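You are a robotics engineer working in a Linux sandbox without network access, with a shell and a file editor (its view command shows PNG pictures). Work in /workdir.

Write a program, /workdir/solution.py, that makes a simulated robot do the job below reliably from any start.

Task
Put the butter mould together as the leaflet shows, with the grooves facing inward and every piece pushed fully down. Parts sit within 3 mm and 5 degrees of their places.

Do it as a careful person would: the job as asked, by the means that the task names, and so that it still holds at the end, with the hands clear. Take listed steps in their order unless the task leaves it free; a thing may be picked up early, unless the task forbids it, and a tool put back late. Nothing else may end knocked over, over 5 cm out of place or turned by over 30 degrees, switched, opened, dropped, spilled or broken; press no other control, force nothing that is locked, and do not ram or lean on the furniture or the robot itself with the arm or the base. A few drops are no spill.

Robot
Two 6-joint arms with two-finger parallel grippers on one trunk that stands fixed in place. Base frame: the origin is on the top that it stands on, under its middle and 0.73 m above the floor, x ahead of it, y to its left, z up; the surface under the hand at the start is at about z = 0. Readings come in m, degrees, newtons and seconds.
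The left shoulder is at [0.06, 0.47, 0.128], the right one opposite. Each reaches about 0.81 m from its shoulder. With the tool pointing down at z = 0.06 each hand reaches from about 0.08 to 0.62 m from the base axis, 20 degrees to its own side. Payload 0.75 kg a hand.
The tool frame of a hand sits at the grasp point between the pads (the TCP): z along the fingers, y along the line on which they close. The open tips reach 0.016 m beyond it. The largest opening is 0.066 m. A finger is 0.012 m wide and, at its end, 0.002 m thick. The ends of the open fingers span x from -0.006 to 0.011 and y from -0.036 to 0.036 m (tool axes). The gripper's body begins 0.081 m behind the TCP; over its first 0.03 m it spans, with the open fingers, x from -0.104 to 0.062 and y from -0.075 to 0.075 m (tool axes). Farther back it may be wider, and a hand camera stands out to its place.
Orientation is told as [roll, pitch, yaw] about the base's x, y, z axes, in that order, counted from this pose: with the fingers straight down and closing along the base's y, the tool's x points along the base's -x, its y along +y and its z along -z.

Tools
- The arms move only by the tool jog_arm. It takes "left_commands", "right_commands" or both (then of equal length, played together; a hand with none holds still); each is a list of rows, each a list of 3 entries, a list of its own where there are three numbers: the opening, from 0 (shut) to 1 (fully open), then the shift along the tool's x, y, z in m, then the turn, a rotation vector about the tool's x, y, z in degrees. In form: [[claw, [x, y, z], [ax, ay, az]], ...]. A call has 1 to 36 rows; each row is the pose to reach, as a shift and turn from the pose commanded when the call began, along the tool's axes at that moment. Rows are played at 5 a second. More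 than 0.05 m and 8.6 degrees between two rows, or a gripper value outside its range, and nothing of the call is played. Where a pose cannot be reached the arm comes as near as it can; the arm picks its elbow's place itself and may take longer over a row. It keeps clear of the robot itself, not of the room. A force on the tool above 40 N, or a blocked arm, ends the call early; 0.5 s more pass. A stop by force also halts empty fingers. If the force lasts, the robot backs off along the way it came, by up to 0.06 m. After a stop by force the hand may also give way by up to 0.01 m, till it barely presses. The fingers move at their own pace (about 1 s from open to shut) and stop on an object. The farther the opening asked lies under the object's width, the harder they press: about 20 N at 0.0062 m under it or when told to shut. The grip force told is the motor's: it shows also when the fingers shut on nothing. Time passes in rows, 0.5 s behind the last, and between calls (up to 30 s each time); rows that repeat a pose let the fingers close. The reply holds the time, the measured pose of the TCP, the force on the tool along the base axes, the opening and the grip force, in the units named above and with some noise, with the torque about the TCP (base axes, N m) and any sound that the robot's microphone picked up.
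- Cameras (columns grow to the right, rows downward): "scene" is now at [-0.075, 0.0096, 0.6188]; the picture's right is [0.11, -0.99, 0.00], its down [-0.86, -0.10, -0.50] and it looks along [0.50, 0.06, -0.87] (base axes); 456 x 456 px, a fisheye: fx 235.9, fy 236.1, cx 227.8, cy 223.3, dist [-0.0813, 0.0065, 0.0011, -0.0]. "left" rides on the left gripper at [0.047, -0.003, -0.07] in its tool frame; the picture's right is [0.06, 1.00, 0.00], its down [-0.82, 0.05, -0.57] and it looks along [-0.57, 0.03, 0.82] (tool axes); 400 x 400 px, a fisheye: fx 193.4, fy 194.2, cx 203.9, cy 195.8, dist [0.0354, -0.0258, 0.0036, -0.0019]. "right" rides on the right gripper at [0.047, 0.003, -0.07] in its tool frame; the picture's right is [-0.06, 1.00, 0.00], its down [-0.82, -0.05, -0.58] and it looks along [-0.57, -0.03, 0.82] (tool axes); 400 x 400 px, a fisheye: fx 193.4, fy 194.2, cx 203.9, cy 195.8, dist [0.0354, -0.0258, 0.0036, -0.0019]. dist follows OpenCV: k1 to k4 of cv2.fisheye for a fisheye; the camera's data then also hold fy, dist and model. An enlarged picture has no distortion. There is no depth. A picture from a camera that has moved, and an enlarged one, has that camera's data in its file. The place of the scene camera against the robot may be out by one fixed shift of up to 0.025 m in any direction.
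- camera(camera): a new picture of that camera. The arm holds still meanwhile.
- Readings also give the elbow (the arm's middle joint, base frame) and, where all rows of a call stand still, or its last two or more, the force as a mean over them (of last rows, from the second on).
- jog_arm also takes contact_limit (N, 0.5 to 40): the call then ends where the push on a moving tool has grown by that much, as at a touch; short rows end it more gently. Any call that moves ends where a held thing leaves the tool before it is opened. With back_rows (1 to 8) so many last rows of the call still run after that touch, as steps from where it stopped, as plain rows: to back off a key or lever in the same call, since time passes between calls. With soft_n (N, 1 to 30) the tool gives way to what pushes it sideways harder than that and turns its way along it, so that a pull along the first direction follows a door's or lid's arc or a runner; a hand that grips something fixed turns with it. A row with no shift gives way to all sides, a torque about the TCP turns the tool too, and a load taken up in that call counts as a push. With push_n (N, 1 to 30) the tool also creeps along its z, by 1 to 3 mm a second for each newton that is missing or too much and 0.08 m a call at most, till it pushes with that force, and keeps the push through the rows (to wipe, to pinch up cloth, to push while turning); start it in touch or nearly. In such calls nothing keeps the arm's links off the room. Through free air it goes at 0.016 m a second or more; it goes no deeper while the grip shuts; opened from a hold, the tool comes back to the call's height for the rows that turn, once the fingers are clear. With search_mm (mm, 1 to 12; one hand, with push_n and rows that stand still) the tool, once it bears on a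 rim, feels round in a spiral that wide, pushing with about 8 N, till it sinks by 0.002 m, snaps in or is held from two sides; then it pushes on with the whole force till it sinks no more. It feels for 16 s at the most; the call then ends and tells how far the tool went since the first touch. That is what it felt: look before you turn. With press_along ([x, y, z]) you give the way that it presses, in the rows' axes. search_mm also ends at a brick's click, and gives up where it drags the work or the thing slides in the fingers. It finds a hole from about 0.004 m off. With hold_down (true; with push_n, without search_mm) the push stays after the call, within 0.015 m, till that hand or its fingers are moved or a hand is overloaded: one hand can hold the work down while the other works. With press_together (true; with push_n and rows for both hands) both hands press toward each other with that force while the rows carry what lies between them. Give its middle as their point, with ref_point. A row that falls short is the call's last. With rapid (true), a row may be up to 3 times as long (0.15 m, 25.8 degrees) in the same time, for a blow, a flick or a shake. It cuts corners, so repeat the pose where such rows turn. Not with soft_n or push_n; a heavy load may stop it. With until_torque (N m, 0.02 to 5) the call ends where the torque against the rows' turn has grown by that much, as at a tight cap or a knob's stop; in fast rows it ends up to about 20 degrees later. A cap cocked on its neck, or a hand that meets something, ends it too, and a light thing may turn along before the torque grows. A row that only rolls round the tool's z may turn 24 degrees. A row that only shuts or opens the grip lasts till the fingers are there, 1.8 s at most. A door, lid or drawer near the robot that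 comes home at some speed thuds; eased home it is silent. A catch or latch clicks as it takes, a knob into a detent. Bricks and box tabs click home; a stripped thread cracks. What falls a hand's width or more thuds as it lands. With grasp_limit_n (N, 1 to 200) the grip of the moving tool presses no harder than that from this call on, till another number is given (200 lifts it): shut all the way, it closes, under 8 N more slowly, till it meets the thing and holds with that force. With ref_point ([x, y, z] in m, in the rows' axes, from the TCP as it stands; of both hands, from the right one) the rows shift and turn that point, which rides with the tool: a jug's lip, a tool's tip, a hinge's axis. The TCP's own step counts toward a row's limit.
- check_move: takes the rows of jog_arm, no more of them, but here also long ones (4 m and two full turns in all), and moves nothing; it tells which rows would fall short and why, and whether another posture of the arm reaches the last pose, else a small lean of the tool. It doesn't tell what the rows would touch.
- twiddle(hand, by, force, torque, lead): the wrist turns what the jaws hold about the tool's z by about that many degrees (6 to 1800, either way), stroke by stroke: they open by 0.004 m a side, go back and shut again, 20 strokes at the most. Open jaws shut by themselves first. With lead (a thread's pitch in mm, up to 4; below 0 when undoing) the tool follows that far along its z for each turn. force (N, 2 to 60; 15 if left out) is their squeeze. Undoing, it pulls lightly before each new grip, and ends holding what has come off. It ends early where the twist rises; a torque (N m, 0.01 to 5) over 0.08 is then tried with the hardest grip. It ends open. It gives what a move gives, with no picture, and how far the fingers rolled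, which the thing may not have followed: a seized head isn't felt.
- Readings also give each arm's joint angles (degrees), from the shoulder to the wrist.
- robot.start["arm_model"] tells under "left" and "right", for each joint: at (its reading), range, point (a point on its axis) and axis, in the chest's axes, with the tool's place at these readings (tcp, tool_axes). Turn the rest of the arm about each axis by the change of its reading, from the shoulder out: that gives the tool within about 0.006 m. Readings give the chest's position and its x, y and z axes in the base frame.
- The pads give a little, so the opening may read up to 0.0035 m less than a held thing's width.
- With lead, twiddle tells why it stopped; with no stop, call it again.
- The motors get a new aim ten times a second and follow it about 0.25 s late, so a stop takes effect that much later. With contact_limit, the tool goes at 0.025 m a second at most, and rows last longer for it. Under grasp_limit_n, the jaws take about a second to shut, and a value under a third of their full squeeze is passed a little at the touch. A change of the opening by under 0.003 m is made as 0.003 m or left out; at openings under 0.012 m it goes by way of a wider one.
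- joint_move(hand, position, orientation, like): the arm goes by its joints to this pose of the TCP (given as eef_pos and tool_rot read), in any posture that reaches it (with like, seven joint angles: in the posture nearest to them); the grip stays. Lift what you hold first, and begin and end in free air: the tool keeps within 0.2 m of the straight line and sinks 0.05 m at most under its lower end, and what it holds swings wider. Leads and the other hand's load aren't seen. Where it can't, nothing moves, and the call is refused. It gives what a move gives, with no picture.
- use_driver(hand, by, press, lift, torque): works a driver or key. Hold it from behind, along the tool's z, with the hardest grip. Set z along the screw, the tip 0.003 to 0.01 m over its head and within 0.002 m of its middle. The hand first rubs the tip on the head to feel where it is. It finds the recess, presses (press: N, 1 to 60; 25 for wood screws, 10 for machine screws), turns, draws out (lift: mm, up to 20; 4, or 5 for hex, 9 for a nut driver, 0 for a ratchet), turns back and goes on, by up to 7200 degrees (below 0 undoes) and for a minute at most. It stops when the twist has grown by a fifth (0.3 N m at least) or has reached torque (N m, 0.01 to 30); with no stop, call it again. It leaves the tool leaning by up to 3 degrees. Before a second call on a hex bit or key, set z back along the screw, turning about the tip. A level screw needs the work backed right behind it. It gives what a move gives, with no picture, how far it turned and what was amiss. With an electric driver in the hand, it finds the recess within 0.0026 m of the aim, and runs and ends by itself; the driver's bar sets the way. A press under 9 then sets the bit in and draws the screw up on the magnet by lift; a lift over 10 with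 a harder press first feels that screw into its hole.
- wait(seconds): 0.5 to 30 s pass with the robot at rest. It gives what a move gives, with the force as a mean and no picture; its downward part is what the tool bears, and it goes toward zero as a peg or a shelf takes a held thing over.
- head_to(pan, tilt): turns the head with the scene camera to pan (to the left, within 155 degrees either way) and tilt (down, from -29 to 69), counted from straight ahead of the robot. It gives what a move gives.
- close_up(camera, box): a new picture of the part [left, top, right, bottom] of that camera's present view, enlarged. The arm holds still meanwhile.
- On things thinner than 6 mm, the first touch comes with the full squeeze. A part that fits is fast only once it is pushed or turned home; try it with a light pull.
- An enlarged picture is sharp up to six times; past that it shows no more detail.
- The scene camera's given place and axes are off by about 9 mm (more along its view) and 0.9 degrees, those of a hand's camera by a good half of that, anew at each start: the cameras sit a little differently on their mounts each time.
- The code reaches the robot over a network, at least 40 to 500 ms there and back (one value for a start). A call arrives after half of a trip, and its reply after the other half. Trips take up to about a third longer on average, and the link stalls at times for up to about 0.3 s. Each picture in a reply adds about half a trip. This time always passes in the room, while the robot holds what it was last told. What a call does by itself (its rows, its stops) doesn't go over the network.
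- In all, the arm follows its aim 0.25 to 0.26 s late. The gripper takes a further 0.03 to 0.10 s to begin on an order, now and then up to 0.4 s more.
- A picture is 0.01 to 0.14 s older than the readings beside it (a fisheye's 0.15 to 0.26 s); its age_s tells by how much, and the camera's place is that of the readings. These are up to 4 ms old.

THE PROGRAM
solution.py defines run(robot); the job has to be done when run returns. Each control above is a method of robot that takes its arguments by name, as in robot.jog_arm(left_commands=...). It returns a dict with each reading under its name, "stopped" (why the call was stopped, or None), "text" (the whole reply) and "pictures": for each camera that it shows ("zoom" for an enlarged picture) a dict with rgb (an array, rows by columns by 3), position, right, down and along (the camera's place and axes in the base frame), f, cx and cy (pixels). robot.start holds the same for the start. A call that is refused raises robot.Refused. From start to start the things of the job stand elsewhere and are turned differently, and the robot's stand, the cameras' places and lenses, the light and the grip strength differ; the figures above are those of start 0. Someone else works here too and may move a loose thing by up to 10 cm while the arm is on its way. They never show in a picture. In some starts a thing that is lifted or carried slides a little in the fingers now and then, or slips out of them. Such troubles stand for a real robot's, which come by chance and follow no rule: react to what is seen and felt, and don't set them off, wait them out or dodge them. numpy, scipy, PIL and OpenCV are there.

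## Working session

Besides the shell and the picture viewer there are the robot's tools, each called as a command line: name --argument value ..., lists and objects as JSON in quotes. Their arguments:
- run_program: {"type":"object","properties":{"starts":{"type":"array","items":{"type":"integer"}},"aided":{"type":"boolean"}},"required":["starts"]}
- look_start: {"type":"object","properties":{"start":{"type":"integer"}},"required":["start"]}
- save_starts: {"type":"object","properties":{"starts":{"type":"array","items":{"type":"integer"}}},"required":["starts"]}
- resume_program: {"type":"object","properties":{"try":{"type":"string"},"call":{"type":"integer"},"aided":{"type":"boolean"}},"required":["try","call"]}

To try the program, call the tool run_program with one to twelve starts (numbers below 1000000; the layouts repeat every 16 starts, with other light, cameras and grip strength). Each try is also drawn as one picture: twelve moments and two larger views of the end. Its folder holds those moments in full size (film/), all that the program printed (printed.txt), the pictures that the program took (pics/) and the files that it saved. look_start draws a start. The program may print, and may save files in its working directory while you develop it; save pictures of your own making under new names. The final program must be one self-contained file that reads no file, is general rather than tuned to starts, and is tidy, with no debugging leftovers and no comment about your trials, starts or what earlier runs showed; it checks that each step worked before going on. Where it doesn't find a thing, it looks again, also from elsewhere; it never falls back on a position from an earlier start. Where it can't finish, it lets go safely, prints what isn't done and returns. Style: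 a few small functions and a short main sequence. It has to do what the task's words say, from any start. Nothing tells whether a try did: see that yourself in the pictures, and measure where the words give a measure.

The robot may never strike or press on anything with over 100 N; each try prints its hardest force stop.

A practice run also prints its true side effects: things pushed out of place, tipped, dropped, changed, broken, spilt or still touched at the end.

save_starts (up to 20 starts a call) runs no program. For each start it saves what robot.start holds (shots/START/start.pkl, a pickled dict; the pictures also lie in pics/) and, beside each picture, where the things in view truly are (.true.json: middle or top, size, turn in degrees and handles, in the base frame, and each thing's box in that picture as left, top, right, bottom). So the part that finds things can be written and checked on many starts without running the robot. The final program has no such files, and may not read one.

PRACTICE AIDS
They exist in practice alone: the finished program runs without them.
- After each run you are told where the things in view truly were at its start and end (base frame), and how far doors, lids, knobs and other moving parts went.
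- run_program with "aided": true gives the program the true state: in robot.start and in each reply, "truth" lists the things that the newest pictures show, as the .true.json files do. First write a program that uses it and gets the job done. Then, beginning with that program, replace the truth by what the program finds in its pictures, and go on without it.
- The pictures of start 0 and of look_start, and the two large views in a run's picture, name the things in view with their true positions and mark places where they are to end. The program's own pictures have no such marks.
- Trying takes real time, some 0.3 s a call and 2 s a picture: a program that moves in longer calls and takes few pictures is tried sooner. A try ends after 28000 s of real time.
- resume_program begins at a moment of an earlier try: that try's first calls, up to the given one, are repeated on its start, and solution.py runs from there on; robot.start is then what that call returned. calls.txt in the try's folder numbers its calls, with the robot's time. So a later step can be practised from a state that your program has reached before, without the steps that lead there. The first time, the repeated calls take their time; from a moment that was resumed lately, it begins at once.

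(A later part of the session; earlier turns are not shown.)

```bash
cd /workdir; cat src/b_vision.py
```

```text
# ---------------------------------------------------------------- fitting shapes to pictures

class View:
    """An undistorted picture together with the frame of its camera."""

    def __init__(self, camera, image, focal, centre):
        self.camera, self.focal, self.centre = camera, focal, np.array(centre)
        self.image = cv2.GaussianBlur(np.float32(image), (0, 0), 0.7)
        self.size = np.array(image.shape[1::-1])
        changes = norm(np.diff(self.image[::4], axis=1), axis=2)
        self.grain = np.percentile(changes[changes > 0], 40)
        self.chamfer, self.taken = None, np.zeros(image.shape[:2], np.uint8)

    def project(self, points):
        local = apply(inv(self.camera.pose), points)
        depth = np.maximum(local[..., 2], 5 * MM)
        return self.centre + self.focal * local[..., :2] / depth[..., None], depth

    def slopes(self, points):
        """How the pixels of these points move as the points move."""
        pixels, depth = self.project(points)
        axes = self.camera.pose[:3, :3].T
        return (self.focal * axes[:2] - (pixels - self.centre)[:, :, None] * axes[2]) / depth[:, None, None]

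    def contrast(self, brightness):
        """The least change per pixel that counts as an edge."""
        return np.maximum(0.025 * (brightness + 40), 2.6 * self.grain)

    def lookup(self, table, pixels, *layer):
        index = np.clip(pixels + 0.5, 0, self.size - 1).astype(int)
        return table[(*layer, index[..., 1], index[..., 0])]

    def forget(self, seen):
        """Leaves the edges of known things out of later searches."""
        self.chamfer = None
        for _, pixels, directions in (s.now() for s in seen):
            cv2.polylines(self.taken, np.int32(pixels[:, None] + directions[:, None] * [[-2 * MM], [2 * MM]] + 0.5),
                          False, 1, 3)

    def edge_distance(self, pixels, directions):
        """Pixels to the nearest edge that runs about the same way."""
        if self.chamfer is None:
            dx, dy = (cv2.Sobel(self.image, -1, *order) / self.contrast(self.image) for order in ((1, 0), (0, 1)))
            edges = cv2.Canny(np.int16(dx * 10), np.int16(dy * 10), 60, 120, L2gradient=True) > 255 * self.taken
            doubled = np.arctan2(2 * (dx * dy).sum(2), (dx * dx - dy * dy).sum(2))
            self.chamfer = np.array([
                cv2.distanceTransform(np.uint8(~edges | (np.cos(doubled - k * np.pi / 6) < 0.85)), cv2.DIST_L2, 3)
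                for k in range(12)])
        layer = np.round(np.arctan2(directions[..., 0], -directions[..., 1]) * 12 / np.pi).astype(int) % 12
        return self.lookup(self.chamfer, pixels, layer)

    def edge_offset(self, pixels, normals, reach):
        """Offset along each normal to the likeliest edge within reach, or NaN."""
        steps = np.arange(-reach - 1, reach + 1.1, 0.5)
        line = pixels[:, None] + normals[:, None] * steps[:, None]
        beside = normals[:, None, ::-1] * [1.5, -1.5]
        profile = sum(cv2.remap(self.image, np.float32(line + k * beside), None, cv2.INTER_CUBIC,
                                borderMode=cv2.BORDER_REPLICATE) for k in (-1, 0, 1)) / 3
        slope = norm(profile[:, 2:] - profile[:, :-2], axis=2) / self.contrast(profile.mean((1, 2)))[:, None]
        before, here, after = slope[:, :-2], slope[:, 1:-1], slope[:, 2:]
        merit = np.minimum(here, 4) * np.exp(-1.4 * (steps[2:-2] / reach) ** 2)
        merit *= (here > before) & (here >= after) & (here > 1)
        best = np.arange(len(pixels)), merit.argmax(1)
        fine = (before - after)[best] / np.minimum((before - 2 * here + after)[best], -1e-6) / 4
        return np.where(merit[best] > 0, steps[2:-2][best[1]] + fine, np.nan)


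def normals_of(directions):
    return directions[:, ::-1] * [1, -1] / norm(directions, axis=1, keepdims=True)


class Sighting:
    """The edge points of one thing that nothing hides in one view."""

    def __init__(self, view, thing, solids):
        self.view, self.thing = view, thing
        self.local, self.tangents = thing.shape.points, thing.shape.tangents
        points, pixels, directions = self.now()
        shown = np.flatnonzero((pixels > 4).all(1) & (pixels < view.size - 5).all(1)
                               & (norm(directions, axis=1) > 0.3 * view.focal / view.project(points)[1]))
        for solid in solids:
            if len(shown):
                back, margin = inv(solid.pose), -0.03 * MM if solid is thing else solid.margin
                eye = apply(back, view.camera.pose[:3, 3])
                shown = shown[~solid.shape.hides(eye, apply(back, points[shown]), margin)]
        self.local, self.tangents = self.local[shown], self.tangents[shown]

    def now(self):
        """The points in the room, their pixels and their edges' directions in the picture."""
        pose = self.thing.pose
        points = apply(pose, self.local)
        directions = np.einsum('nij,nj->ni', self.view.slopes(points), self.tangents @ pose[:3, :3].T)
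        return points, self.view.project(points)[0], directions

    def motion(self, frame, points):
        """How the pixels move as the frame is nudged."""
        sign = (frame in self.thing.chain) - (frame in self.view.camera.chain)
        if not sign:
            return np.zeros((len(points), 2, 6))
        axes = frame.parent_pose[:3, :3]
        slopes = sign * self.view.slopes(points) @ axes
        return np.concatenate([slopes, np.cross(((points - frame.pose[:3, 3]) @ axes)[:, None], slopes)], 2)

    def errors(self, reach):
        """Points, normals, pixel offsets to the picture's edges, and the offsets' expected size."""
        points, pixels, directions = self.now()
        normals = normals_of(directions)
        noise = np.hypot(0.4, 0.2 * MM * self.view.focal / self.view.project(points)[1])
        return points, normals, self.view.edge_offset(pixels, normals, reach), noise


def sightings(views, things, solids):
    every = (Sighting(view, thing, solids) for view in views for thing in things)
    return [seen for seen in every if len(seen.local) > 3]


def hits(seen):
    """Which of the visible edge points lie on edges in the pictures."""
    return np.concatenate([[]] + [abs(offset) < 2 * noise for _, _, offset, noise in (s.errors(3) for s in seen)])


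def support(seen):
    return hits(seen).mean() if seen else 0.0


def evidence(seen):
    """By how many the hits outnumber the misses, apart from edges that known things have taken."""
    fresh = np.concatenate([[]] + [s.view.lookup(s.view.taken, s.now()[1]) == 0 for s in seen])
    return ((2 * hits(seen) - 1) * fresh).sum()


class Fit:
    """Frames {frame: sigma} that are moved about their present poses till edges match the pictures."""

    def __init__(self, free):
        self.frames, self.sigma = list(free), np.concatenate(list(free.values()))
        self.expected, self.doubt, self.seen = self.poses(), np.eye(len(self.sigma)), []

    def poses(self):
        return [frame.local for frame in self.frames]

    def restore(self, poses):
        for frame, pose in zip(self.frames, poses):
            frame.local = pose

    def moved(self):
        return np.concatenate([step_between(*pair) for pair in zip(self.expected, self.poses())]) / self.sigma

    def move(self, change):
        for frame, step in zip(self.frames, (change * self.sigma).reshape(-1, 6)):
            frame.local = nudged(frame.local, step)

    def motion(self, seen, points):
        return np.concatenate([seen.motion(frame, points) for frame in self.frames], 2) * self.sigma

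    def search(self, seen, width):
        """Tries many poses within the doubt that is left, and takes the one whose edges match best."""
        basis = width * np.linalg.cholesky(self.doubt)
        points, pixels, directions = zip(*(s.now() for s in seen))
        motion = np.concatenate([self.motion(*pair) for pair in zip(seen, points)]) @ basis
        pixels, directions = np.vstack(pixels), np.vstack(directions)
        across = np.einsum('ni,nij->nj', normals_of(directions), motion)
        power, axes = (a[..., :-8:-1] for a in np.linalg.eigh(across.T @ across / len(across)))
        leverage = np.cumsum(((across @ axes) ** 2 / (abs(power) + 0.5)).sum(1) + 1)
        chosen = np.searchsorted(leverage, np.linspace(0, leverage[-1], 250, endpoint=False))
        cuts = np.searchsorted(chosen, np.cumsum([len(p) for p in points])[:-1])
        pixels, directions, motion = pixels[chosen], directions[chosen], np.float32(motion[chosen] @ axes)
        power = ((across[chosen] @ axes) ** 2).mean(0)
        count = int(np.clip(150 * np.prod(np.sqrt(1 + power / 16)), 300, 6000))
        guesses = np.r_[np.zeros((1, len(power))), RANDOM.normal(size=(count, len(power)))]
        for blur in (8, 5, 3, 2):
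            places = np.split(pixels + np.tensordot(np.float32(guesses), motion, (1, 2)), cuts, 1)
            misses = np.hstack([s.view.edge_distance(*pair)
                                for s, *pair in zip(seen, places, np.split(directions, cuts))])
            cost = np.minimum(misses, blur).mean(1) / blur + 0.003 * (guesses ** 2).sum(1)
            best = guesses[np.argsort(cost)[:max(4, count * blur // 800)]]
            scatter = RANDOM.normal(size=(30 * len(best), len(power))) / np.sqrt(3 + power / (0.3 * blur) ** 2)
            guesses = np.r_[best, np.repeat(best, 30, 0) + scatter]
        self.move(basis @ axes @ best[0])

    def refine(self, seen, reaches=(4, 3, 2, 2)):
        """Robust least squares on the offsets to the nearest edges."""
        for reach in reaches:
            rows, wanted = [np.empty((0, len(self.sigma)))], [[]]
            for s in seen:
                points, normals, offset, noise = s.errors(reach)
                good = np.isfinite(offset)
                rows.append((np.einsum('ni,nij->nj', normals, self.motion(s, points)) / noise[:, None])[good])
                wanted.append((offset / noise)[good])
            rows, wanted, moved = np.vstack(rows), np.concatenate(wanted), self.moved()
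            change = np.zeros(len(self.sigma))
            for _ in range(5):
                weighted = rows.T * 0.2 / (1 + ((wanted - rows @ change) / (0.5 * reach)) ** 2)
                self.doubt = inv(weighted @ rows + np.eye(len(self.sigma)))
                change = self.doubt @ (weighted @ wanted - moved)
            self.move(change)

    def solve(self, views, things, solids, widths=(1,)):
        """Takes in more of what is seen, once for each width of search, and keeps the best outcome."""
        start, outcomes = (self.poses(), self.doubt), []
        for width in widths:
            self.restore(start[0])
            self.doubt, shown = start[1], sightings(views, things, solids)
            for scale in (1.3 * width, 0.6):
                if shown:
                    self.search(shown, scale)
                    shown = sightings(views, things, solids)
            seen = self.seen + shown
            self.refine(seen)
            outcomes.append((evidence(seen) - (self.moved() ** 2).sum(), self.poses(), self.doubt, seen))
        _, poses, self.doubt, self.seen = max(outcomes, key=lambda outcome: outcome[0])
        self.restore(poses)
        return self.seen


# ---------------------------------------------------------------- finding things on the table

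def mosaic(camera, pictures, focal=620.0):
    """Joins enlarged pictures of one camera into one view, evening out their exposure."""
    scales = [focal / p['f'] for p in pictures]
    starts = np.array([[-p['cx'] * k, -p['cy'] * k] for p, k in zip(pictures, scales)])
    ends = starts + [[(len(p['rgb']) - 1) * k] for p, k in zip(pictures, scales)]
    origin = starts.min(0)
    size = tuple(int(n) for n in ends.max(0) - origin)
    canvas = np.full((size[1], size[0], 3), np.nan, np.float32)
    for picture, k, start in zip(pictures, scales, starts - origin):
        tile = cv2.warpAffine(np.float32(picture['rgb']), np.c_[k * np.eye(2), start], size,
                              borderValue=[np.nan] * 3)
        gains = (canvas / (tile + 1e-3))[np.isfinite(canvas + tile).all(2)]
        canvas = np.where(np.isnan(canvas), tile * (np.median(gains, 0) if len(gains) else 1), canvas)
    return View(camera, np.where(np.isnan(canvas), np.nanmedian(canvas, (0, 1)), canvas), focal, -origin)


def table_spots(view, step):
    """A grid over as much of the table as the view shows."""
    spots = np.array([(x, y, 0) for x in np.arange(-0.04, 0.7, step) for y in np.arange(-0.56, 0.561, step)])
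    pixels = view.project(spots)[0]
    return spots[((pixels > 0) & (pixels < view.size)).all(1)]


def colour_masks(view):
    """Where the view shows wood and where paper, judged against the grey of the table."""
    table = table_spots(view, 20 * MM)
    tone = np.log(cv2.GaussianBlur(view.image, (0, 0), 1) + 8)
    samples = view.lookup(tone, view.project(table)[0])
    cool = samples[:, 0] - samples[:, 2]
    tone -= np.median(samples[cool < np.percentile(cool, 25) + 0.15], 0)
    warmth = tone[..., 0] - tone[..., 2]
    labels = cv2.connectedComponents(cv2.dilate(np.uint8(warmth > 0.2), np.ones((7, 7))))[1]
    on_table = np.bincount(labels.ravel(), silhouette(view, table).ravel()) / np.bincount(labels.ravel())
    return (warmth > 0.2) & (on_table[labels] > 0.6), (tone[..., 2] > 0.45) & (warmth < 0.3)


def silhouette(view, points, canvas=None):
    canvas = np.zeros(view.size[::-1], np.uint8) if canvas is None else canvas
    return cv2.fillConvexPoly(canvas, cv2.convexHull(np.int32(view.project(points)[0].clip(-9999, 9999))), 1)


def candidates(view, group, mask, spots, count):
    """Poses, best first, that lay the top edges of a group of things within the mask and on edges."""
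    points = np.vstack([apply(t.pose, t.shape.points) for t in group])
    tangents = np.vstack([t.shape.tangents @ t.pose[:3, :3].T for t in group])
    on_top = ~np.any([t.shape.hides(apply(inv(t.pose), np.array([0, 0, 1.0])), apply(inv(t.pose), points), t.margin)
                      for t in group], 0)
    points, tangents, mask = points[on_top], tangents[on_top], cv2.dilate(np.uint8(mask), np.ones((7, 7)))
    spots = spots[view.lookup(mask, view.project(spots + points.mean(0) * [0, 0, 1])[0]) > 0]
    few, some = (np.linspace(0, len(points) - 1, n).astype(int) for n in (16, 120))
    found = []
    for yaw in np.arange(0, 360, 5) * DEG:
        turned, along = (apply(turn('z', yaw), a) for a in (points, tangents))
        near = spots[view.lookup(mask, view.project(spots[:, None] + turned[few])[0]).mean(1) > 0.8]
        pixels = view.project(near[:, None] + turned[some])[0]
        directions = view.project(near[:, None] + turned[some] + along[some] * MM)[0] - pixels
        cost = np.minimum(view.edge_distance(pixels, directions), 6).mean(1) - 6 * view.lookup(mask, pixels).mean(1)
        found += [(cost[i], yaw, near[i]) for i in np.argsort(cost)[:count]]
    kept = []
    for _, yaw, spot in sorted(found, key=lambda f: f[0]):
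        if len(kept) < count and all(norm(spot - s) > 12 * MM or np.cos(yaw - y) < 0.97 for y, s in kept):
            kept.append((yaw, spot))
    return [shift(*spot) @ turn('z', yaw) @ group[0].pose for yaw, spot in kept]
```

```bash
cd /workdir; cat src/c_arm.py
```

```text
# ---------------------------------------------------------------- the arms

UPPER_ARM, FOREARM, WRIST, KINK = np.hypot(0.3, 0.06), 0.3, 0.2, np.arctan2(0.06, 0.3)
LIMITS = DEG * np.array([(-165, 165), (-85, 78), (8, 160), (-165, 165), (-100, 121), (-168, 168)])
FINGERS_DOWN = np.diag([-1.0, 1, -1, 1])
FULL_OPENING = 66 * MM
FINGERTIP = np.array([2.8, 0, 16]) * MM
FINGER = Shape([], rough=[block((-2, 8), (0, 2.3), (16, -45), (-25, 30), (5.5, 29)),
                          block((-25, 30), (5.5, 31), (-45, -78))], spacing=1.5 * MM)
PALM = Shape([], rough=[block((-28, 30), (-80, 80), (-78, -104)), block((30, 62), (-18, 18), (-72, -100)),
                        block((-110, -30), (-27, 27), (-92, -150)), block((-32, 32), (-36, 36), (-104, -200))])
LINKS = (Shape([], rough=[block((-60, 35), (-35, 35), (150, 335))]),
         Shape([], rough=[block((-35, 35), (-38, 38), (-30, 335))]))


def finger_marks():
    """The finger with the three edges that outline it for its own hand's camera."""
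    shape = Shape([], rough=[block((0, 1), (1, 2), (0, 1))])
    lines = MM * np.array([[(-14.5, 3.5, -20), (-1.65, 0, 16)], [(-1.65, 0, 16), (7.2, 0, 16)],
                           [(8.25, 1.9, 16), (15.4, 17.8, -20)]])
    shape.points = np.vstack([np.linspace(a, b, 30)[1:-1] for a, b in lines])
    shape.tangents = np.repeat([(b - a) / norm(b - a) for a, b in lines], 28, 0)
    return shape


def gripper(hand, opening, finger=FINGER):
    return [Frame('palm', None, hand, PALM, 2 * MM)] + [
        Frame('finger', np.diag([1.0, s, 1, 1]) @ shift(y=opening / 2), hand, finger, 1 * MM) for s in SIDES]


def link_poses(shoulder, q):
    upper = shift(*shoulder) @ turn('z', q[0]) @ turn('y', q[1])
    fore = upper @ shift(z=UPPER_ARM) @ turn('y', q[2])
    wrist = fore @ shift(z=FOREARM) @ turn('z', q[3]) @ turn('y', q[4]) @ turn('z', q[5])
    return upper, fore, wrist @ shift(z=WRIST)


def joints_for(shoulder, pose):
    """Joint angles for a tool pose; the elbow straightens where the pose is out of reach."""
    x, y, z = pose[:3, 3] - WRIST * pose[:3, 2] - shoulder
    waist = np.arctan2(y, x)
    elbow = np.arccos(np.clip((x * x + y * y + z * z - UPPER_ARM ** 2 - FOREARM ** 2)
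                              / (2 * UPPER_ARM * FOREARM), -1, 1))
    lean = (np.arctan2(np.hypot(x, y), z)
            - np.arctan2(FOREARM * np.sin(elbow), UPPER_ARM + FOREARM * np.cos(elbow)))
    rest = (turn('z', waist) @ turn('y', lean + elbow)).T @ pose
    side = 1 if abs(np.arctan2(rest[1, 2], rest[0, 2])) < 120 * DEG else -1
    return np.array([waist, lean, elbow, np.arctan2(side * rest[1, 2], side * rest[0, 2]),
                     side * np.arccos(np.clip(rest[2, 2], -1, 1)), np.arctan2(side * rest[2, 1], -side * rest[2, 0])])


def within_reach(q):
    return bool(((q > LIMITS[:, 0]) & (q < LIMITS[:, 1])).all())


def listed(values):
    return [float(v) for v in values]


class Arm:
    """One arm. `hand` is where its tool truly is: the readings, corrected by what its camera saw."""

    FRICTION = DEG * np.array([0.25, 0.4, 0.44, 0.11, 0.11, 0.24])
    BIAS_DOUBT = np.r_[DEG * np.array([0.7, 0.5, 0.5, 2.5, 2.5, 2.5]), MM * np.array([13, 13, 4])]
    GAP_DOUBT = spread(2.5, 0.55)

    def __init__(self, robot, name):
        self.robot, self.name = robot, name
        self.shoulder = np.add(robot.start['chest position'], robot.start['arm_model'][name]['point'][1])
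        self.hand = Frame(name + ' hand')
        self.grip = Frame(name + ' grip', shift(*FINGERTIP), self.hand)
        self.held, self.grasp, self.claw = None, None, 1.0
        self.bias, self.bias_doubt = np.zeros(9), np.diag(self.BIAS_DOUBT ** 2)
        self.gap, self.learnt_at = np.zeros(6), np.full(6, np.inf)
        self.droop = DEG * np.array([0, 0.75, 0.55, 0, 0, 0])
        self.read(robot.start)
        self.aim, self.lag = None, np.zeros(6)
        self.camera = Frame(name, inv(self.hand.pose) @ camera_pose(robot.start['pictures'][name]), self.hand)

    def read(self, reply):
        pose = shift(*reply[self.name + '_eef_pos'])
        pose[:3, :3] = Rotation.from_euler('xyz', reply[self.name + '_tool_rot'], degrees=True).as_matrix()
        self.q = joints_for(self.shoulder, pose @ FINGERS_DOWN)
        self.opening, self.support = reply[self.name + '_opening'], reply[self.name + '_force'][2]
        self.hand.local = self.tool_at(self.q)
        self.reply = reply

    def model(self, q, change=0):
        """The tool's pose by the joints' offsets and the shoulder's shift, as far as they are known."""
        bias = self.bias + change
        return link_poses(self.shoulder + bias[6:], q + bias[:6])[2]

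    def tool_at(self, q):
        return nudged(self.model(q), self.gap)

    def joints(self, pose):
        """The joint readings at which the tool truly has this pose."""
        return joints_for(self.shoulder + self.bias[6:], nudged(pose, -self.gap)) - self.bias[:6]

    def hand_doubt(self):
        """How the hand's pose depends on the bias, and the covariance of that pose."""
        slopes = np.array([step_between(self.model(self.q), self.model(self.q, d)) for d in 1e-5 * np.eye(9)]).T / 1e-5
        return slopes, slopes @ self.bias_doubt @ slopes.T + np.diag(self.GAP_DOUBT ** 2)

    def doubt(self):
        return np.sqrt(np.diag(self.hand_doubt()[1]))

    def learn(self):
        """Takes over the hand's seen pose; in a new posture it also improves the bias."""
        if abs(self.q - self.learnt_at).max() > 15 * DEG:
            slopes, doubt = self.hand_doubt()
            surprise = step_between(self.model(self.q), self.hand.pose)
            gain = self.bias_doubt @ slopes.T @ inv(doubt) / max(1, surprise @ inv(doubt) @ surprise / 16)
            self.bias, self.bias_doubt = self.bias + gain @ surprise, self.bias_doubt - gain @ slopes @ self.bias_doubt
            self.learnt_at = self.q
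        self.gap = step_between(self.model(self.q), self.hand.pose)

    def body(self, q=None, opening=None):
        """Links, palm and fingers, as they are or as they would be at other joint readings."""
        hand = self.hand if q is None else Frame('hand', self.tool_at(q))
        links = link_poses(self.shoulder, (self.q if q is None else q) + self.bias[:6])
        return ([Frame('link', pose, None, shape, 5 * MM) for pose, shape in zip(links, LINKS)]
                + gripper(hand, self.opening if opening is None else opening))

    def load(self, q):
        """The held part as it would be at these joint readings."""
        if not self.held:
            return []
        return [Frame('load', self.tool_at(q) @ inv(self.hand.pose) @ self.held.pose, shape=self.held.shape)]

    def finish(self, reply):
        self.read(reply)
        if reply['stopped']:
            self.aim = None
            raise Trouble(f'{self.name} arm stopped: {reply["stopped"]}')

    def command(self, aim):
        """Sends the motors to an aim, by the joints."""
        pose = link_poses(self.shoulder, aim)[2]
        mirror = -1 if self.name == 'left' else 1
        like = np.array([mirror * aim[0], aim[1] - KINK, 0, aim[2] + KINK, mirror * aim[3], aim[4], mirror * aim[5]])
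        angles = Rotation.from_matrix((pose @ FINGERS_DOWN)[:3, :3]).as_euler('xyz', degrees=True)
        try:
            reply = self.robot.joint_move(hand=self.name, position=listed(pose[:3, 3]),
                                          orientation=listed(angles), like=listed(like / DEG))
        except self.robot.Refused as refusal:
            raise Trouble(f'{self.name} arm refused to move: {refusal}') from refusal
        self.aim = aim
        self.finish(reply)

    def swing(self, q):
        """Goes by the joints to these readings, allowing for droop and friction."""
        travel = q - self.q
        self.lag = self.FRICTION * np.clip(travel / DEG, -1, 1)
        self.command(q - self.droop + self.lag)
        self.droop = np.where(abs(travel) > 1.5 * DEG, self.q - self.aim + self.lag, self.droop)

    def relax(self):
        """Stops pressing on anything."""
        self.swing(self.q)

    def glide(self, step, speed=0.05):
        """Moves the tool straight by a shift and turn along the base's axes, taking up the joints' play first."""
        if self.aim is None:
            self.relax()
        start, here = (link_poses(self.shoulder, q)[2] for q in (self.aim, self.aim - self.lag))
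        count = int(np.clip(np.ceil(max(norm(step[:3]) * 5 / speed, norm(step[3:]) / (4 * DEG))), 1, 30))
        path = np.array([joints_for(self.shoulder, nudged(here, share * step))
                         for share in np.linspace(0, 1, count + 1)])
        self.lag = np.where(abs(path[-1] - path[0]) > 0.1 * DEG, self.FRICTION * np.sign(path[-1] - path[0]), self.lag)
        self.aim = path[-1] + self.lag
        steps = [step_between(np.eye(4), inv(start) @ link_poses(self.shoulder, q + self.lag)[2]) for q in path]
        rows = [[float(self.claw), listed(s[:3]), listed(s[3:] / DEG)] for s in steps]
        self.finish(self.robot.jog_arm(**{self.name + '_commands': rows}))

    def open_to(self, width):
        self.claw = min(1, width / FULL_OPENING)
        self.glide(np.zeros(6))

    def arrive(self, pose, badness):
        """Comes down to a pose, again and again till the joints stop close enough to it."""
        q = self.joints(pose)
        away = self.joints(shift(z=12 * MM) @ pose) - q
        away = np.where(away < -0.02 * DEG, -1, 1) * np.maximum(abs(away), 2 * self.FRICTION + 0.5 * DEG)
        for attempt in range(7):
            self.lag = -self.FRICTION * np.sign(away)
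            aim = q - self.droop + self.lag
            self.command(aim + away)
            self.command(aim)
            print('   arrive', attempt, (step_between(pose, self.hand.pose) / spread(1, 1)).round(2), round(badness(), 2))
            if (self.hand.pose - pose)[2, 3] > 8 * MM:
                raise Trouble(f'something is in the way of the {self.name} hand')
            self.droop = self.droop + (self.q - q) / (1.4 + 0.5 * attempt)
            if badness() < 1 + 0.15 * attempt:
                return
```

```bash
cd /workdir; cat src/d_bench.py
```

```text
# ---------------------------------------------------------------- the bench and what is seen of it

WIDTHS = (0.5, 1, 1, 1.5, 1.5, 2.5)
GRIP_DOUBT = np.array([3 * MM, 0.6 * MM, 4 * MM, 2 * DEG, 4 * DEG, 1 * DEG])


def attitudes(shape):
    pitches = (0, 12, 24) if shape is LONG_BOARD else (0, 20, 45, 70, 90)
    return [turn('y', pitch * DEG) @ turn('x', roll * DEG)
            for pitch in pitches for roll in np.arange(0, 360 if pitch < 90 else 1, 22.5)]


def camera_pose(picture):
    pose = shift(*picture['position'])
    pose[:3, :3] = Rotation.from_matrix(np.c_[picture['right'], picture['down'], picture['along']]).as_matrix()
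    return pose


class Bench:
    """The robot, the things on the table, and the looks that keep their poses up to date."""

    def __init__(self, robot):
        self.robot = robot
        self.arms = [Arm(robot, 'left'), Arm(robot, 'right')]
        self.scene, self.levelled = Frame('scene'), False
        self.leaflet, self.base = Frame('leaflet', shape=LEAFLET), Frame('base', shape=BASE)
        self.rack, self.presser = Frame('rack', shape=RACK), Frame('presser', shape=PRESSER)
        self.long_boards = [Frame('long board', shift(0, y, 0.006), self.rack, LONG_BOARD) for y in (-0.06, 0)]
        self.end_boards = [Frame('end board', shift(x, 0.06, 0.006), self.rack, END_BOARD) for x in (-0.06, 0.06)]
        self.yokes = [Frame('yoke', shape=YOKE) for _ in SIDES]
        self.parts = self.long_boards + self.end_boards + self.yokes + [self.presser]
        self.everything = [self.leaflet, self.base, self.rack, *self.parts[::-1]]
        self.lost, self.setbacks = {t for t in self.everything if not t.parent}, 0
        self.fixtures = [Frame('pole', shape=POLE)] + [
            Frame('foot', shift(*arm.shoulder[:2]), shape=ARM_FOOT) for arm in self.arms]

    def other(self, arm):
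        return self.arms[arm is self.arms[0]]

    def group(self, thing):
        """The thing and what is known to stand on it."""
        return [t for t in self.everything if t is thing or thing in t.chain and t not in self.lost]

    @property
    def known(self):
        return [t for t in self.everything if self.lost.isdisjoint(t.chain)]

    @property
    def things(self):
        """What is known to be on the table, or on something there."""
        return [t for t in self.known if all(t is not arm.held for arm in self.arms)]

    def solids(self):
        return self.known + self.fixtures[:1] + [piece for arm in self.arms for piece in arm.body()]

    def read(self, reply):
        for arm in self.arms:
            arm.read(reply)

    def enlarge(self, camera, points, margin=12):
        """An enlarged picture of the part of a camera's view that holds these points."""
        lens = self.robot.start['pictures'][camera.name]
        local = apply(inv(camera.pose), points)
        radial = norm(local[:, :2], axis=1) + 1e-9
        angle = np.minimum(np.arctan2(radial, local[:, 2]), 0.95)
        offsets = local[:, :2] * (lens['f'] * (angle + lens['dist'][0] * angle ** 3) / radial)[:, None]
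        limit = (0.85 if camera is self.scene else 0.72) * lens['f']
        box = np.clip([offsets.min(0) - margin, offsets.max(0) + margin],
                      [[-limit], [30 - limit]], [[limit - 30], [limit]])
        box = np.clip(box + [lens['cx'], lens['cy']], 0, len(lens['rgb']) - 1)
        return self.robot.close_up(camera=camera.name, box=[int(v) for v in box.ravel()])['pictures']['zoom']

    def view(self, camera, things, margin=25):
        points = np.vstack([apply(t.pose, t.shape.points) for t in things])
        picture = self.enlarge(camera, points, 10 if camera is self.scene else margin)
        return View(camera, picture['rgb'], picture['f'], (picture['cx'], picture['cy']))

    def overview(self):
        tiles = [np.array([(x, y, 0) for x in xs for y in np.linspace(middle - 0.19, middle + 0.19, 3)])
                 for middle in (0, -0.38, 0.38) for xs in ((0.31, 0.7), (-0.04, 0.29))]
        return mosaic(self.scene, [self.enlarge(self.scene, points) for points in tiles])

    def check(self, thing, view):
        """Follows a loose thing in a view, and counts a thing as lost if the view does not show it."""
        thing.local = before = thing.home if thing.parent else thing.local
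        sigma = spread(0.5, 0.4, flat=True) if thing.parent else spread(4, 2, flat=True)
        shown = hits(Fit({thing: sigma}).solve([view], self.group(thing), self.solids(), (1, 3)))
        if shown.sum() < 0.45 * len(shown) - 8:
            self.lost.add(thing)
        if thing in self.lost or thing.parent:
            thing.local = before

    def unexplained(self, view, mask):
        covered = np.zeros(mask.shape, np.uint8)
        for solid in self.solids() + self.fixtures[1:]:
            for corners in solid.shape.corners:
                silhouette(view, apply(solid.pose, corners), covered)
        return cv2.morphologyEx(np.uint8(mask & (covered == 0)), cv2.MORPH_OPEN, np.ones((3, 3)))

    def find(self, thing, view, mask):
        """Searches the whole table for a thing that stands upright, together with what stands on it."""
        group, last, found = self.group(thing), thing.pose, []
        sigma = spread(4, 2.5, flat=True) + [0, 0, 0 if self.levelled else 12 * MM, 0, 0, 0]
        self.lost.add(thing)
        thing.put(np.eye(4))
        for pose in [last] + candidates(view, group, self.unexplained(view, mask), table_spots(view, 6 * MM), 6):
            thing.put(pose)
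            quality = support(Fit({thing: sigma}).solve([view], group, self.solids() + group))
            if quality > 0.45 and clearance([thing], self.things + self.fixtures) > -12 * MM:
                found.append((quality + 0.04 * (pose is last), thing.pose))
        thing.put(max(found, key=first, default=(0, last))[1])
        if found:
            self.lost.remove(thing)

    def settle(self, thing, eye):
        """Slides a thing along a line of sight to the lowest place where it is not inside another."""
        pose, shape = thing.pose, thing.shape
        level = moved_about(pose, shape.middle, tilt_of(pose))
        if abs(apply(level, shape.corners) - apply(pose, shape.corners)).max() < 2.5 * MM:
            pose = level
        ray = eye - apply(pose, shape.middle)
        for height in np.arange(0, 0.12, 2 * MM) - shape.bottom(pose):
            thing.put(shift(*ray * height / ray[2]) @ pose)
            if clearance([thing], self.things) > -2.5 * MM:
                return

    def weigh(self, thing, pose, views, hands):
        """Fits a lost thing from a guess and lets it settle. Gives (evidence, pose, sightings)."""
        group = self.group(thing)
        solids = self.solids() + group
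        thing.put(pose)
        rough = Fit({thing: spread(6, 6), **hands})
        rough.solve(views, group, solids)
        self.settle(thing, views[0].camera.pose[:3, 3])
        seen = Fit({thing: spread(1.5, 1.5, thing.lies_flat), **hands}).solve(views, group, solids)
        outcome = evidence(seen), thing.pose, support([s for s in seen if s.view is views[-1]])
        rough.restore(rough.expected)
        return outcome

    def guesses(self, thing, view):
        """The likeliest poses of a lost thing in one view; a part may lie in any attitude."""
        wood, spots, poses = colour_masks(view)[0], table_spots(view, 8 * MM), []
        for attitude in attitudes(thing.shape) if thing in self.parts else [np.eye(4)]:
            thing.put(thing.shape.resting(attitude))
            poses += candidates(view, self.group(thing), wood, spots, 2)
        weighed = sorted((self.weigh(thing, pose, [view], {}) for pose in poses), key=first, reverse=True)
        return [pose for _, pose, _ in weighed[:4]]

    def identify(self, thing, guesses, overview, arm, view):
        """Takes a lost thing as found if a hand's view bears out one of the guesses, or one turned over."""
        middle = thing.shape.middle
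        flips = [np.eye(4)] + [shift(*middle) @ turn(axis, np.pi) @ shift(*-middle) for axis in 'xyz']
        weighed = [self.weigh(thing, pose @ flip, [overview, view], {arm.hand: arm.doubt() / 2})
                   for pose in guesses for flip in flips]
        merit, pose, shown = max(weighed, key=first, default=(0, thing.pose, 0))
        thing.put(pose @ flips[1] if thing.shape is END_BOARD and pose[2, 2] < 0 else pose)
        if shown > 0.65 and merit > 0.25 * len(thing.shape.points):
            self.lost.remove(thing)
        return thing not in self.lost

    def register(self, arm, view):
        """Fits a hand to the known things in its view, and sets their edges aside."""
        free = {t: spread(1.5, 0.7, flat=True) for t in self.things if not t.parent}
        view.forget(Fit({arm.hand: arm.doubt(), **free}).solve([view], self.things, self.solids(), (0.5, 1, 1)))

    def level(self, view):
        """Corrects the scene camera so that the things found stand on the table."""
        standing = [t for t in self.things if not t.parent]
        for thing in standing:
            ray = thing.pose[:3, 3] - self.scene.pose[:3, 3]
            thing.local = shift(*(-ray * thing.pose[2, 3] / ray[2])) @ thing.local
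        for _ in range(2):
            seen = sightings([view], [t for t in self.things if t is not self.leaflet], self.solids())
            free = {self.scene: spread(12, 0.8), **{t: spread(20, 3, flat=True) for t in standing}}
            Fit(free).refine(seen, (6, 5, 4, 3, 2))
            for thing in standing:
                Fit({thing: spread(4, 1.5, flat=True)}).solve([view], self.group(thing), self.solids())
        self.levelled = True

    def survey(self):
        """Checks every thing in the scene camera, and finds anew those that were moved across the table."""
        view = self.overview()
        wood, paper = colour_masks(view)
        for thing in self.things:
            if not thing.parent:
                self.check(thing, view)
        for thing in self.everything:
            if (thing in self.lost or self.setbacks) and not (thing.parent or self.levelled and thing in self.parts):
                self.find(thing, view, paper if thing is self.leaflet else wood)
        if not self.levelled:
            self.level(view)
        for thing in self.things:
            if thing.parent:
                self.check(thing, view)
        return view

    def calibrate(self, arm):
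        """Finds how a hand's camera sits on its mount, from the outlines of the half-open fingers."""
        fingers = gripper(arm.hand, arm.opening, finger_marks())[1:]
        view = self.view(arm.camera, fingers)
        sigma = np.r_[MM * np.array([3.5, 3.5, 6]), [0.4 * DEG] * 3]
        seen = Fit({arm.camera: sigma}).solve([view], fingers, [], (1, 1, 1.5, 1.5, 2, 2))
        return len(seen) == 2 and min(support([s]) for s in seen) > 0.75

    def look(self, arms, target, loose=None):
        """Fits the hands, and what they hold, to the target and what stands together with it."""
        self.read(self.robot.wait(seconds=1))
        root, scene = target.chain[-1], self.scene.local
        standing = self.group(root)
        loads = [arm.held for arm in arms if arm.held]
        views = [self.view(camera, standing + loads) for camera in [self.scene] + [arm.camera for arm in arms]]
        for thing in standing:
            thing.local = thing.home if thing.parent else thing.local
        free = {t: spread(0.6, 0.4, flat=True) for t in standing}
        free.update({root: spread(2.5, 1.5, standing[0].lies_flat), self.scene: spread(1.2, 0.12)})
        free.update({arm.hand: arm.doubt() for arm in arms})
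        free.update({arm.grip: GRIP_DOUBT for arm in arms if arm.held})
        if loose:
            free[loose] = spread(2, 2)
        fit = Fit(free)
        for view in views:
            seen = fit.solve([view], standing, self.solids(), WIDTHS)
        if loads:
            seen = fit.solve(views, loads, self.solids(), WIDTHS)
        self.scene.local = scene
        return self.accept(fit, seen, arms, loads or [target])

    def accept(self, fit, seen, arms, wanted):
        by_hands = [s for s in seen if s.view.camera is not self.scene]
        if min(support(by_hands), support([s for s in by_hands if s.thing in wanted])) < 0.55:
            fit.restore(fit.expected)
            raise Trouble(f'the {wanted[0].name} is not where it was expected')
        for arm in arms:
            if support([s for s in seen if s.view.camera is arm.camera]) > 0.55:
                arm.learn()
        return seen
```

```bash
cd /workdir; cat src/e_plan.py
```

```text
# ---------------------------------------------------------------- planning grasps and carries

Grasp = namedtuple('Grasp', 'tool width depth cost')
Way = namedtuple('Way', 'cost arm grasp pose')
# For a pinch from the top, from the bottom and from a face: height of the fingertips and width there, in mm.
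PINCHES = {LONG_BOARD: ((34, 14), (26, 14), (30, 60)), END_BOARD: ((32, 10), (20, 10), (26, 52)),
           YOKE: ((37.6, 18), (42, 18), (38.6, 24)), PRESSER: ((37, 26), (10, 53))}
OFF_CENTRE = {LONG_BOARD: 36 * MM, END_BOARD: 20 * MM, YOKE: 28 * MM}
LIFT = 40 * MM
TABLE_TOP = Frame('table', shape=TABLE)


@lru_cache(None)
def grasps(shape, roll=0):
    """Ways to pinch a part, in its own frame, from the side that lies this roll away from its top."""
    height, width = MM * np.array(PINCHES[shape][{0: 0, 180: 1}.get(roll, -1)])
    side = turn('x', roll * DEG)
    tip = np.array([0, -side[1, 2] * (shape.high[1] - 3 * MM), height])
    depth = ((shape.corners - tip) @ side[:3, 2]).max()
    shifts = (0, -OFF_CENTRE[shape], OFF_CENTRE[shape]) if shape in OFF_CENTRE else (0,)
    spins = range(0, 360, 30 if shape is PRESSER and not roll else 180)
    found = []
    for along, spin, tilt in itertools.product(shifts, spins, DEG * np.arange(-60, 61, 10)):
        tool = (shift(along) @ shift(*tip) @ side @ turn('z', spin * DEG) @ turn('y', tilt)
                @ FINGERS_DOWN @ shift(*-FINGERTIP))
        if clearance([Frame('palm', tool, shape=PALM)], [Frame('part', shape=shape)]) > 8 * MM:
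            found.append(Grasp(tool, width, depth / np.cos(tilt) + 5 * MM * abs(np.tan(tilt)), 2.0 * bool(along)))
    return found


def opened(grasp):
    return min(grasp.width + 18 * MM, FULL_OPENING)


def drawn_back(tool, grasp, gap):
    return tool @ shift(z=-grasp.depth - gap)


def stations(arm, pose, grasp, rise):
    """Joint readings for holding a part at a pose, for holding it above, and for coming off it."""
    tool = pose @ grasp.tool
    return np.array([arm.joints(p) for p in (tool, shift(z=rise) @ tool, drawn_back(tool, grasp, 30 * MM))])


def reach_cost(arm, pose, grasp, rise):
    """How awkward it is for an arm to take or leave a part at a pose."""
    lean = np.arccos(np.clip(-(pose @ grasp.tool)[2, 2], -1, 1))
    if lean > 65 * DEG:
        return np.inf
    q = stations(arm, pose, grasp, rise)
    if not within_reach(q) or q[:, 2].min() < 18 * DEG or abs(q - q[0]).max() > 50 * DEG:
        return np.inf
    return ((lean / (30 * DEG)) ** 2 + (25 * DEG / q[:, 2].min()) ** 2
            + max(0, abs(q[0, 5]) / DEG - 155) / 5 + max(0, 25 - abs(q[0, 4]) / DEG) / 5)


def fits(bench, arm, part, pose, grasp, rise):
    """Whether the arm can take or leave a part at a pose without touching anything else."""
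    others = [t for t in bench.things if t is not part] + bench.fixtures + [TABLE_TOP]
    bodies = (arm.body(q, opened(grasp) - 4 * MM) for q in stations(arm, pose, grasp, rise))
    return all(clearance(body[:3], others) > 10 * MM and clearance(body[3:], others) > 0.5 * MM for body in bodies)


def holds_at(bench, pose, choice):
    """(cost, arm, grasp) for each grasp that an arm reaches; after setbacks the costs vary, to try others."""
    rated = [(reach_cost(arm, pose, grasp, LIFT) / 2 + grasp.cost + RANDOM.uniform(0, 0.3 * bench.setbacks), arm, grasp)
             for arm in bench.arms for grasp in choice]
    return sorted((hold for hold in rated if hold[0] < np.inf), key=first)


def free_holds(bench, part, rolls):
    choice = [grasp for roll in rolls for grasp in grasps(part.shape, roll)]
    return [(cost, arm, grasp) for cost, arm, grasp in holds_at(bench, part.pose, choice)
            if fits(bench, arm, part, part.pose, grasp, LIFT)]


def present_hold(arm):
    return 0, arm, arm.grasp._replace(tool=inv(arm.held.pose) @ arm.hand.pose)


def best_carry(bench, part, holds, targets, rise):
    ways = [Way(cost + reach_cost(arm, pose, grasp, rise), arm, grasp, pose)
            for cost, arm, grasp in holds for pose in targets]
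    return next((way for way in sorted(ways, key=first)[:20]
                 if way.cost < np.inf and fits(bench, way.arm, part, way.pose, way.grasp, rise)), None)


def relays(bench, part, holds, attitude):
    """Ways to set a part down on free spots of the table."""
    others = [t for t in bench.things if t is not part] + bench.fixtures
    for x, y, yaw in RANDOM.uniform([0.1, -0.36, -np.pi], [0.5, 0.36, np.pi], (1000 if holds else 0, 3)):
        spot = shift(x, y) @ turn('z', yaw) @ part.shape.resting(attitude)
        way = clearance([Frame('spot', spot, shape=part.shape)], others) > 20 * MM and best_carry(
            bench, part, holds, [spot], LIFT)
        if way:
            yield way


def plan(bench, part, holds, seats, rise):
    """The next carry for a part: to one of its seats, or to a spot from where a seat is in easier reach."""
    direct = best_carry(bench, part, holds, seats, rise)
    if direct and direct.cost < 4:
        return direct
    options = [(direct.cost - 2, direct)] if direct else []
    central = [grasp for grasp in grasps(part.shape) if not grasp.cost]
    for way in itertools.islice(relays(bench, part, holds[:12], np.eye(4)), 25):
        onward = best_carry(bench, part, holds_at(bench, way.pose, central), seats, rise)
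        if onward and fits(bench, onward.arm, part, way.pose, onward.grasp, LIFT):
            options.append((way.cost + onward.cost, way))
    return min(options, key=first, default=(0, None))[1]


def meeting(bench, part, giver, hold):
    """The way for the other hand to take a part by its top, somewhere in the air, from the hand that holds it."""
    taker, side, ways = bench.other(giver), np.sign(giver.shoulder[1]), []
    for grasp in grasps(part.shape):
        fingers, tilt = [hold.tool[:3, 2], grasp.tool[:3, 2]], np.arccos(-grasp.tool[2, 2]) / DEG
        if tilt < 45 and -0.6 < np.dot(*fingers) < 0.6 and clearance(
                *(gripper(Frame('hand', g.tool), opened(g)) for g in (hold, grasp))) > 6 * MM:
            between = shift(0.3, 0, 0.24)
            between[:3, :3] = Rotation.align_vectors([(0, -side, -1), (0, side, -1)], fingers)[0].as_matrix()
            for pose in (nudged(between, step) for step in RANDOM.normal(size=(8, 6)) * spread(40, 15)):
                cost = reach_cost(giver, pose, hold, 0) + reach_cost(taker, pose, grasp, 0)
                ways.append(Way(cost + 2 * grasp.cost + (tilt / 20) ** 2, taker, grasp, pose))
    obstacles = [t for t in bench.things if t is not part] + bench.fixtures + [TABLE_TOP]
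    for way in sorted((way for way in ways if way.cost < np.inf), key=first)[:30]:
        giving, taking = (arm.body(arm.joints(way.pose @ g.tool)) for arm, g in ((giver, hold), (taker, way.grasp)))
        if (clearance(giving + taking + [Frame('load', way.pose, shape=part.shape)], obstacles) > 30 * MM
                and min(clearance(giving[:2], taking), clearance(giving, taking[:2])) > 30 * MM):
            return way
    return None


# ---------------------------------------------------------------- moving about

LEVERS = np.array([5, 5, 3, 2, 2.5, 1.2])


def waypoints(arm, goal):
    """Joint readings above both ends of a move, and some at random in between."""
    ends, lift = (arm.q, goal), np.array([0, -1, 0, 0, 1, 0]) * DEG
    stops = [arm.joints(shift(z=z) @ arm.tool_at(q)) for q in ends for z in (0.03, 0.07, 0.12, 0.18)]
    stops += [q + k * lift for q in ends for k in (6, 14, 22)]
    for _ in range(50):
        detour = RANDOM.uniform([-25, -40, -25, 0, 0, -50], [25, 0, 35, 0, 0, 50]) * DEG
        detour[4] = -detour[1] - detour[2]
        stops.append(arm.q + RANDOM.uniform(-0.2, 1.2, 6).clip(0, 1) * (goal - arm.q) + detour)
    return [q for q in stops if within_reach(q)]


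def route(bench, arm, goal):
    """The shortest chain of waypoints to a goal that keeps clear of everything."""
    other = bench.other(arm)
    obstacles = bench.things + bench.fixtures + [TABLE_TOP] + other.body() + other.load(other.q)

    def room(q):
        return clearance(arm.body(q)[1:] + arm.load(q), obstacles)
    stops = np.array([arm.q, goal] + [q for q in waypoints(arm, goal) if room(q) > 24 * MM])
    ends = np.r_[room(arm.q), room(goal), np.ones(len(stops) - 2)]
    needed = np.minimum(np.minimum.outer(ends, ends) - 2 * MM, 22 * MM)
    lengths = norm((stops[:, None] - stops) * LEVERS, axis=2)
    costs = 0.3 + lengths * (1 + (22 * MM - needed) / (10 * MM))

    @lru_cache(None)
    def blocked(a, b):
        along = RANDOM.permutation(np.linspace(stops[a], stops[b], 3 + int(lengths[a, b] / 0.15)))
        return any(room(q) < needed[a, b] for q in along)
    while (onward := dijkstra(costs, indices=1, return_predecessors=True)[1])[0] > 0:
        path = [0]
        while path[-1] != 1:
            path.append(onward[path[-1]])
        leg = next((leg for leg in zip(path, path[1:]) if blocked(*leg)), None)
        if not leg:
            return stops[path[1:]]
        costs[leg] = costs[leg[::-1]] = np.inf
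    raise Trouble(f'no free way for the {arm.name} arm')


def travel(bench, arm, goal):
    for stop in route(bench, arm, goal):
        for q in np.linspace(arm.q, stop, 2 + int(abs(stop - arm.q).max() / (140 * DEG)))[1:]:
            arm.swing(q)


def park(bench, arm):
    aside = arm.joints(shift(0.3, np.sign(arm.shoulder[1]) * 0.5, 0.24) @ FINGERS_DOWN)
    if abs(arm.q - aside).max() > 6 * DEG:
        travel(bench, arm, aside)


def viewpoint(arm, point, bearing, elevation, distance, above=20 * DEG):
    """Joint readings that put a point in the hand's picture, by an angle beyond its fingertips."""
    tool = turn('z', bearing) @ turn('y', elevation - 55 * DEG - above) @ FINGERS_DOWN
    ray = np.array([np.cos(bearing) * np.cos(elevation), np.sin(bearing) * np.cos(elevation), -np.sin(elevation)])
    tool[:3, 3] = point - distance * ray - apply(tool, arm.camera.local[:3, 3])
    return arm.joints(tool)


def watch(bench, arm, sight, busy, elevations, variety):
    """Brings an arm to where it sees a thing best, past the pieces of the busy arm. Tells whether it could."""
    middle, points = (apply(sight.pose, a) for a in (sight.shape.middle, sight.shape.outline))
    screens = [(t.shape, inv(t.pose)) for t in bench.things + bench.fixtures[:1] + busy]
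    options = []
    for bearing, elevation, distance in itertools.product(range(0, 360, 15), elevations, (0.23, 0.3, 0.38)):
        q = viewpoint(arm, middle, bearing * DEG, elevation * DEG, distance)
        if within_reach(q) and q[2] > 20 * DEG and abs(q[4]) > 12 * DEG and abs(q[3]) < 80 * DEG:
            eye = (arm.tool_at(q) @ arm.camera.local)[:3, 3]
            slant = abs(np.sin(bearing * DEG - np.arctan2(sight.pose[1, 0], sight.pose[0, 0])))
            hidden = np.any([shape.hides(apply(back, eye), apply(back, points), 0) for shape, back in screens], 0)
            merit = (0.5 + min(slant, 0.8)) * np.cos(elevation * DEG) / distance ** 0.7 * (1 - hidden.mean()) ** 2
            options.append((merit * RANDOM.uniform(1, 1 + variety), q))
    obstacles = bench.things + bench.fixtures + [TABLE_TOP, sight] + busy
    free = (q for _, q in sorted(options, key=first, reverse=True) if clearance(arm.body(q), obstacles) > 28 * MM)
    for q in itertools.islice(free, 3):
        try:
            travel(bench, arm, q)
            return True
        except Trouble as trouble:
            print('Trying another viewpoint:', trouble)
    return False
```

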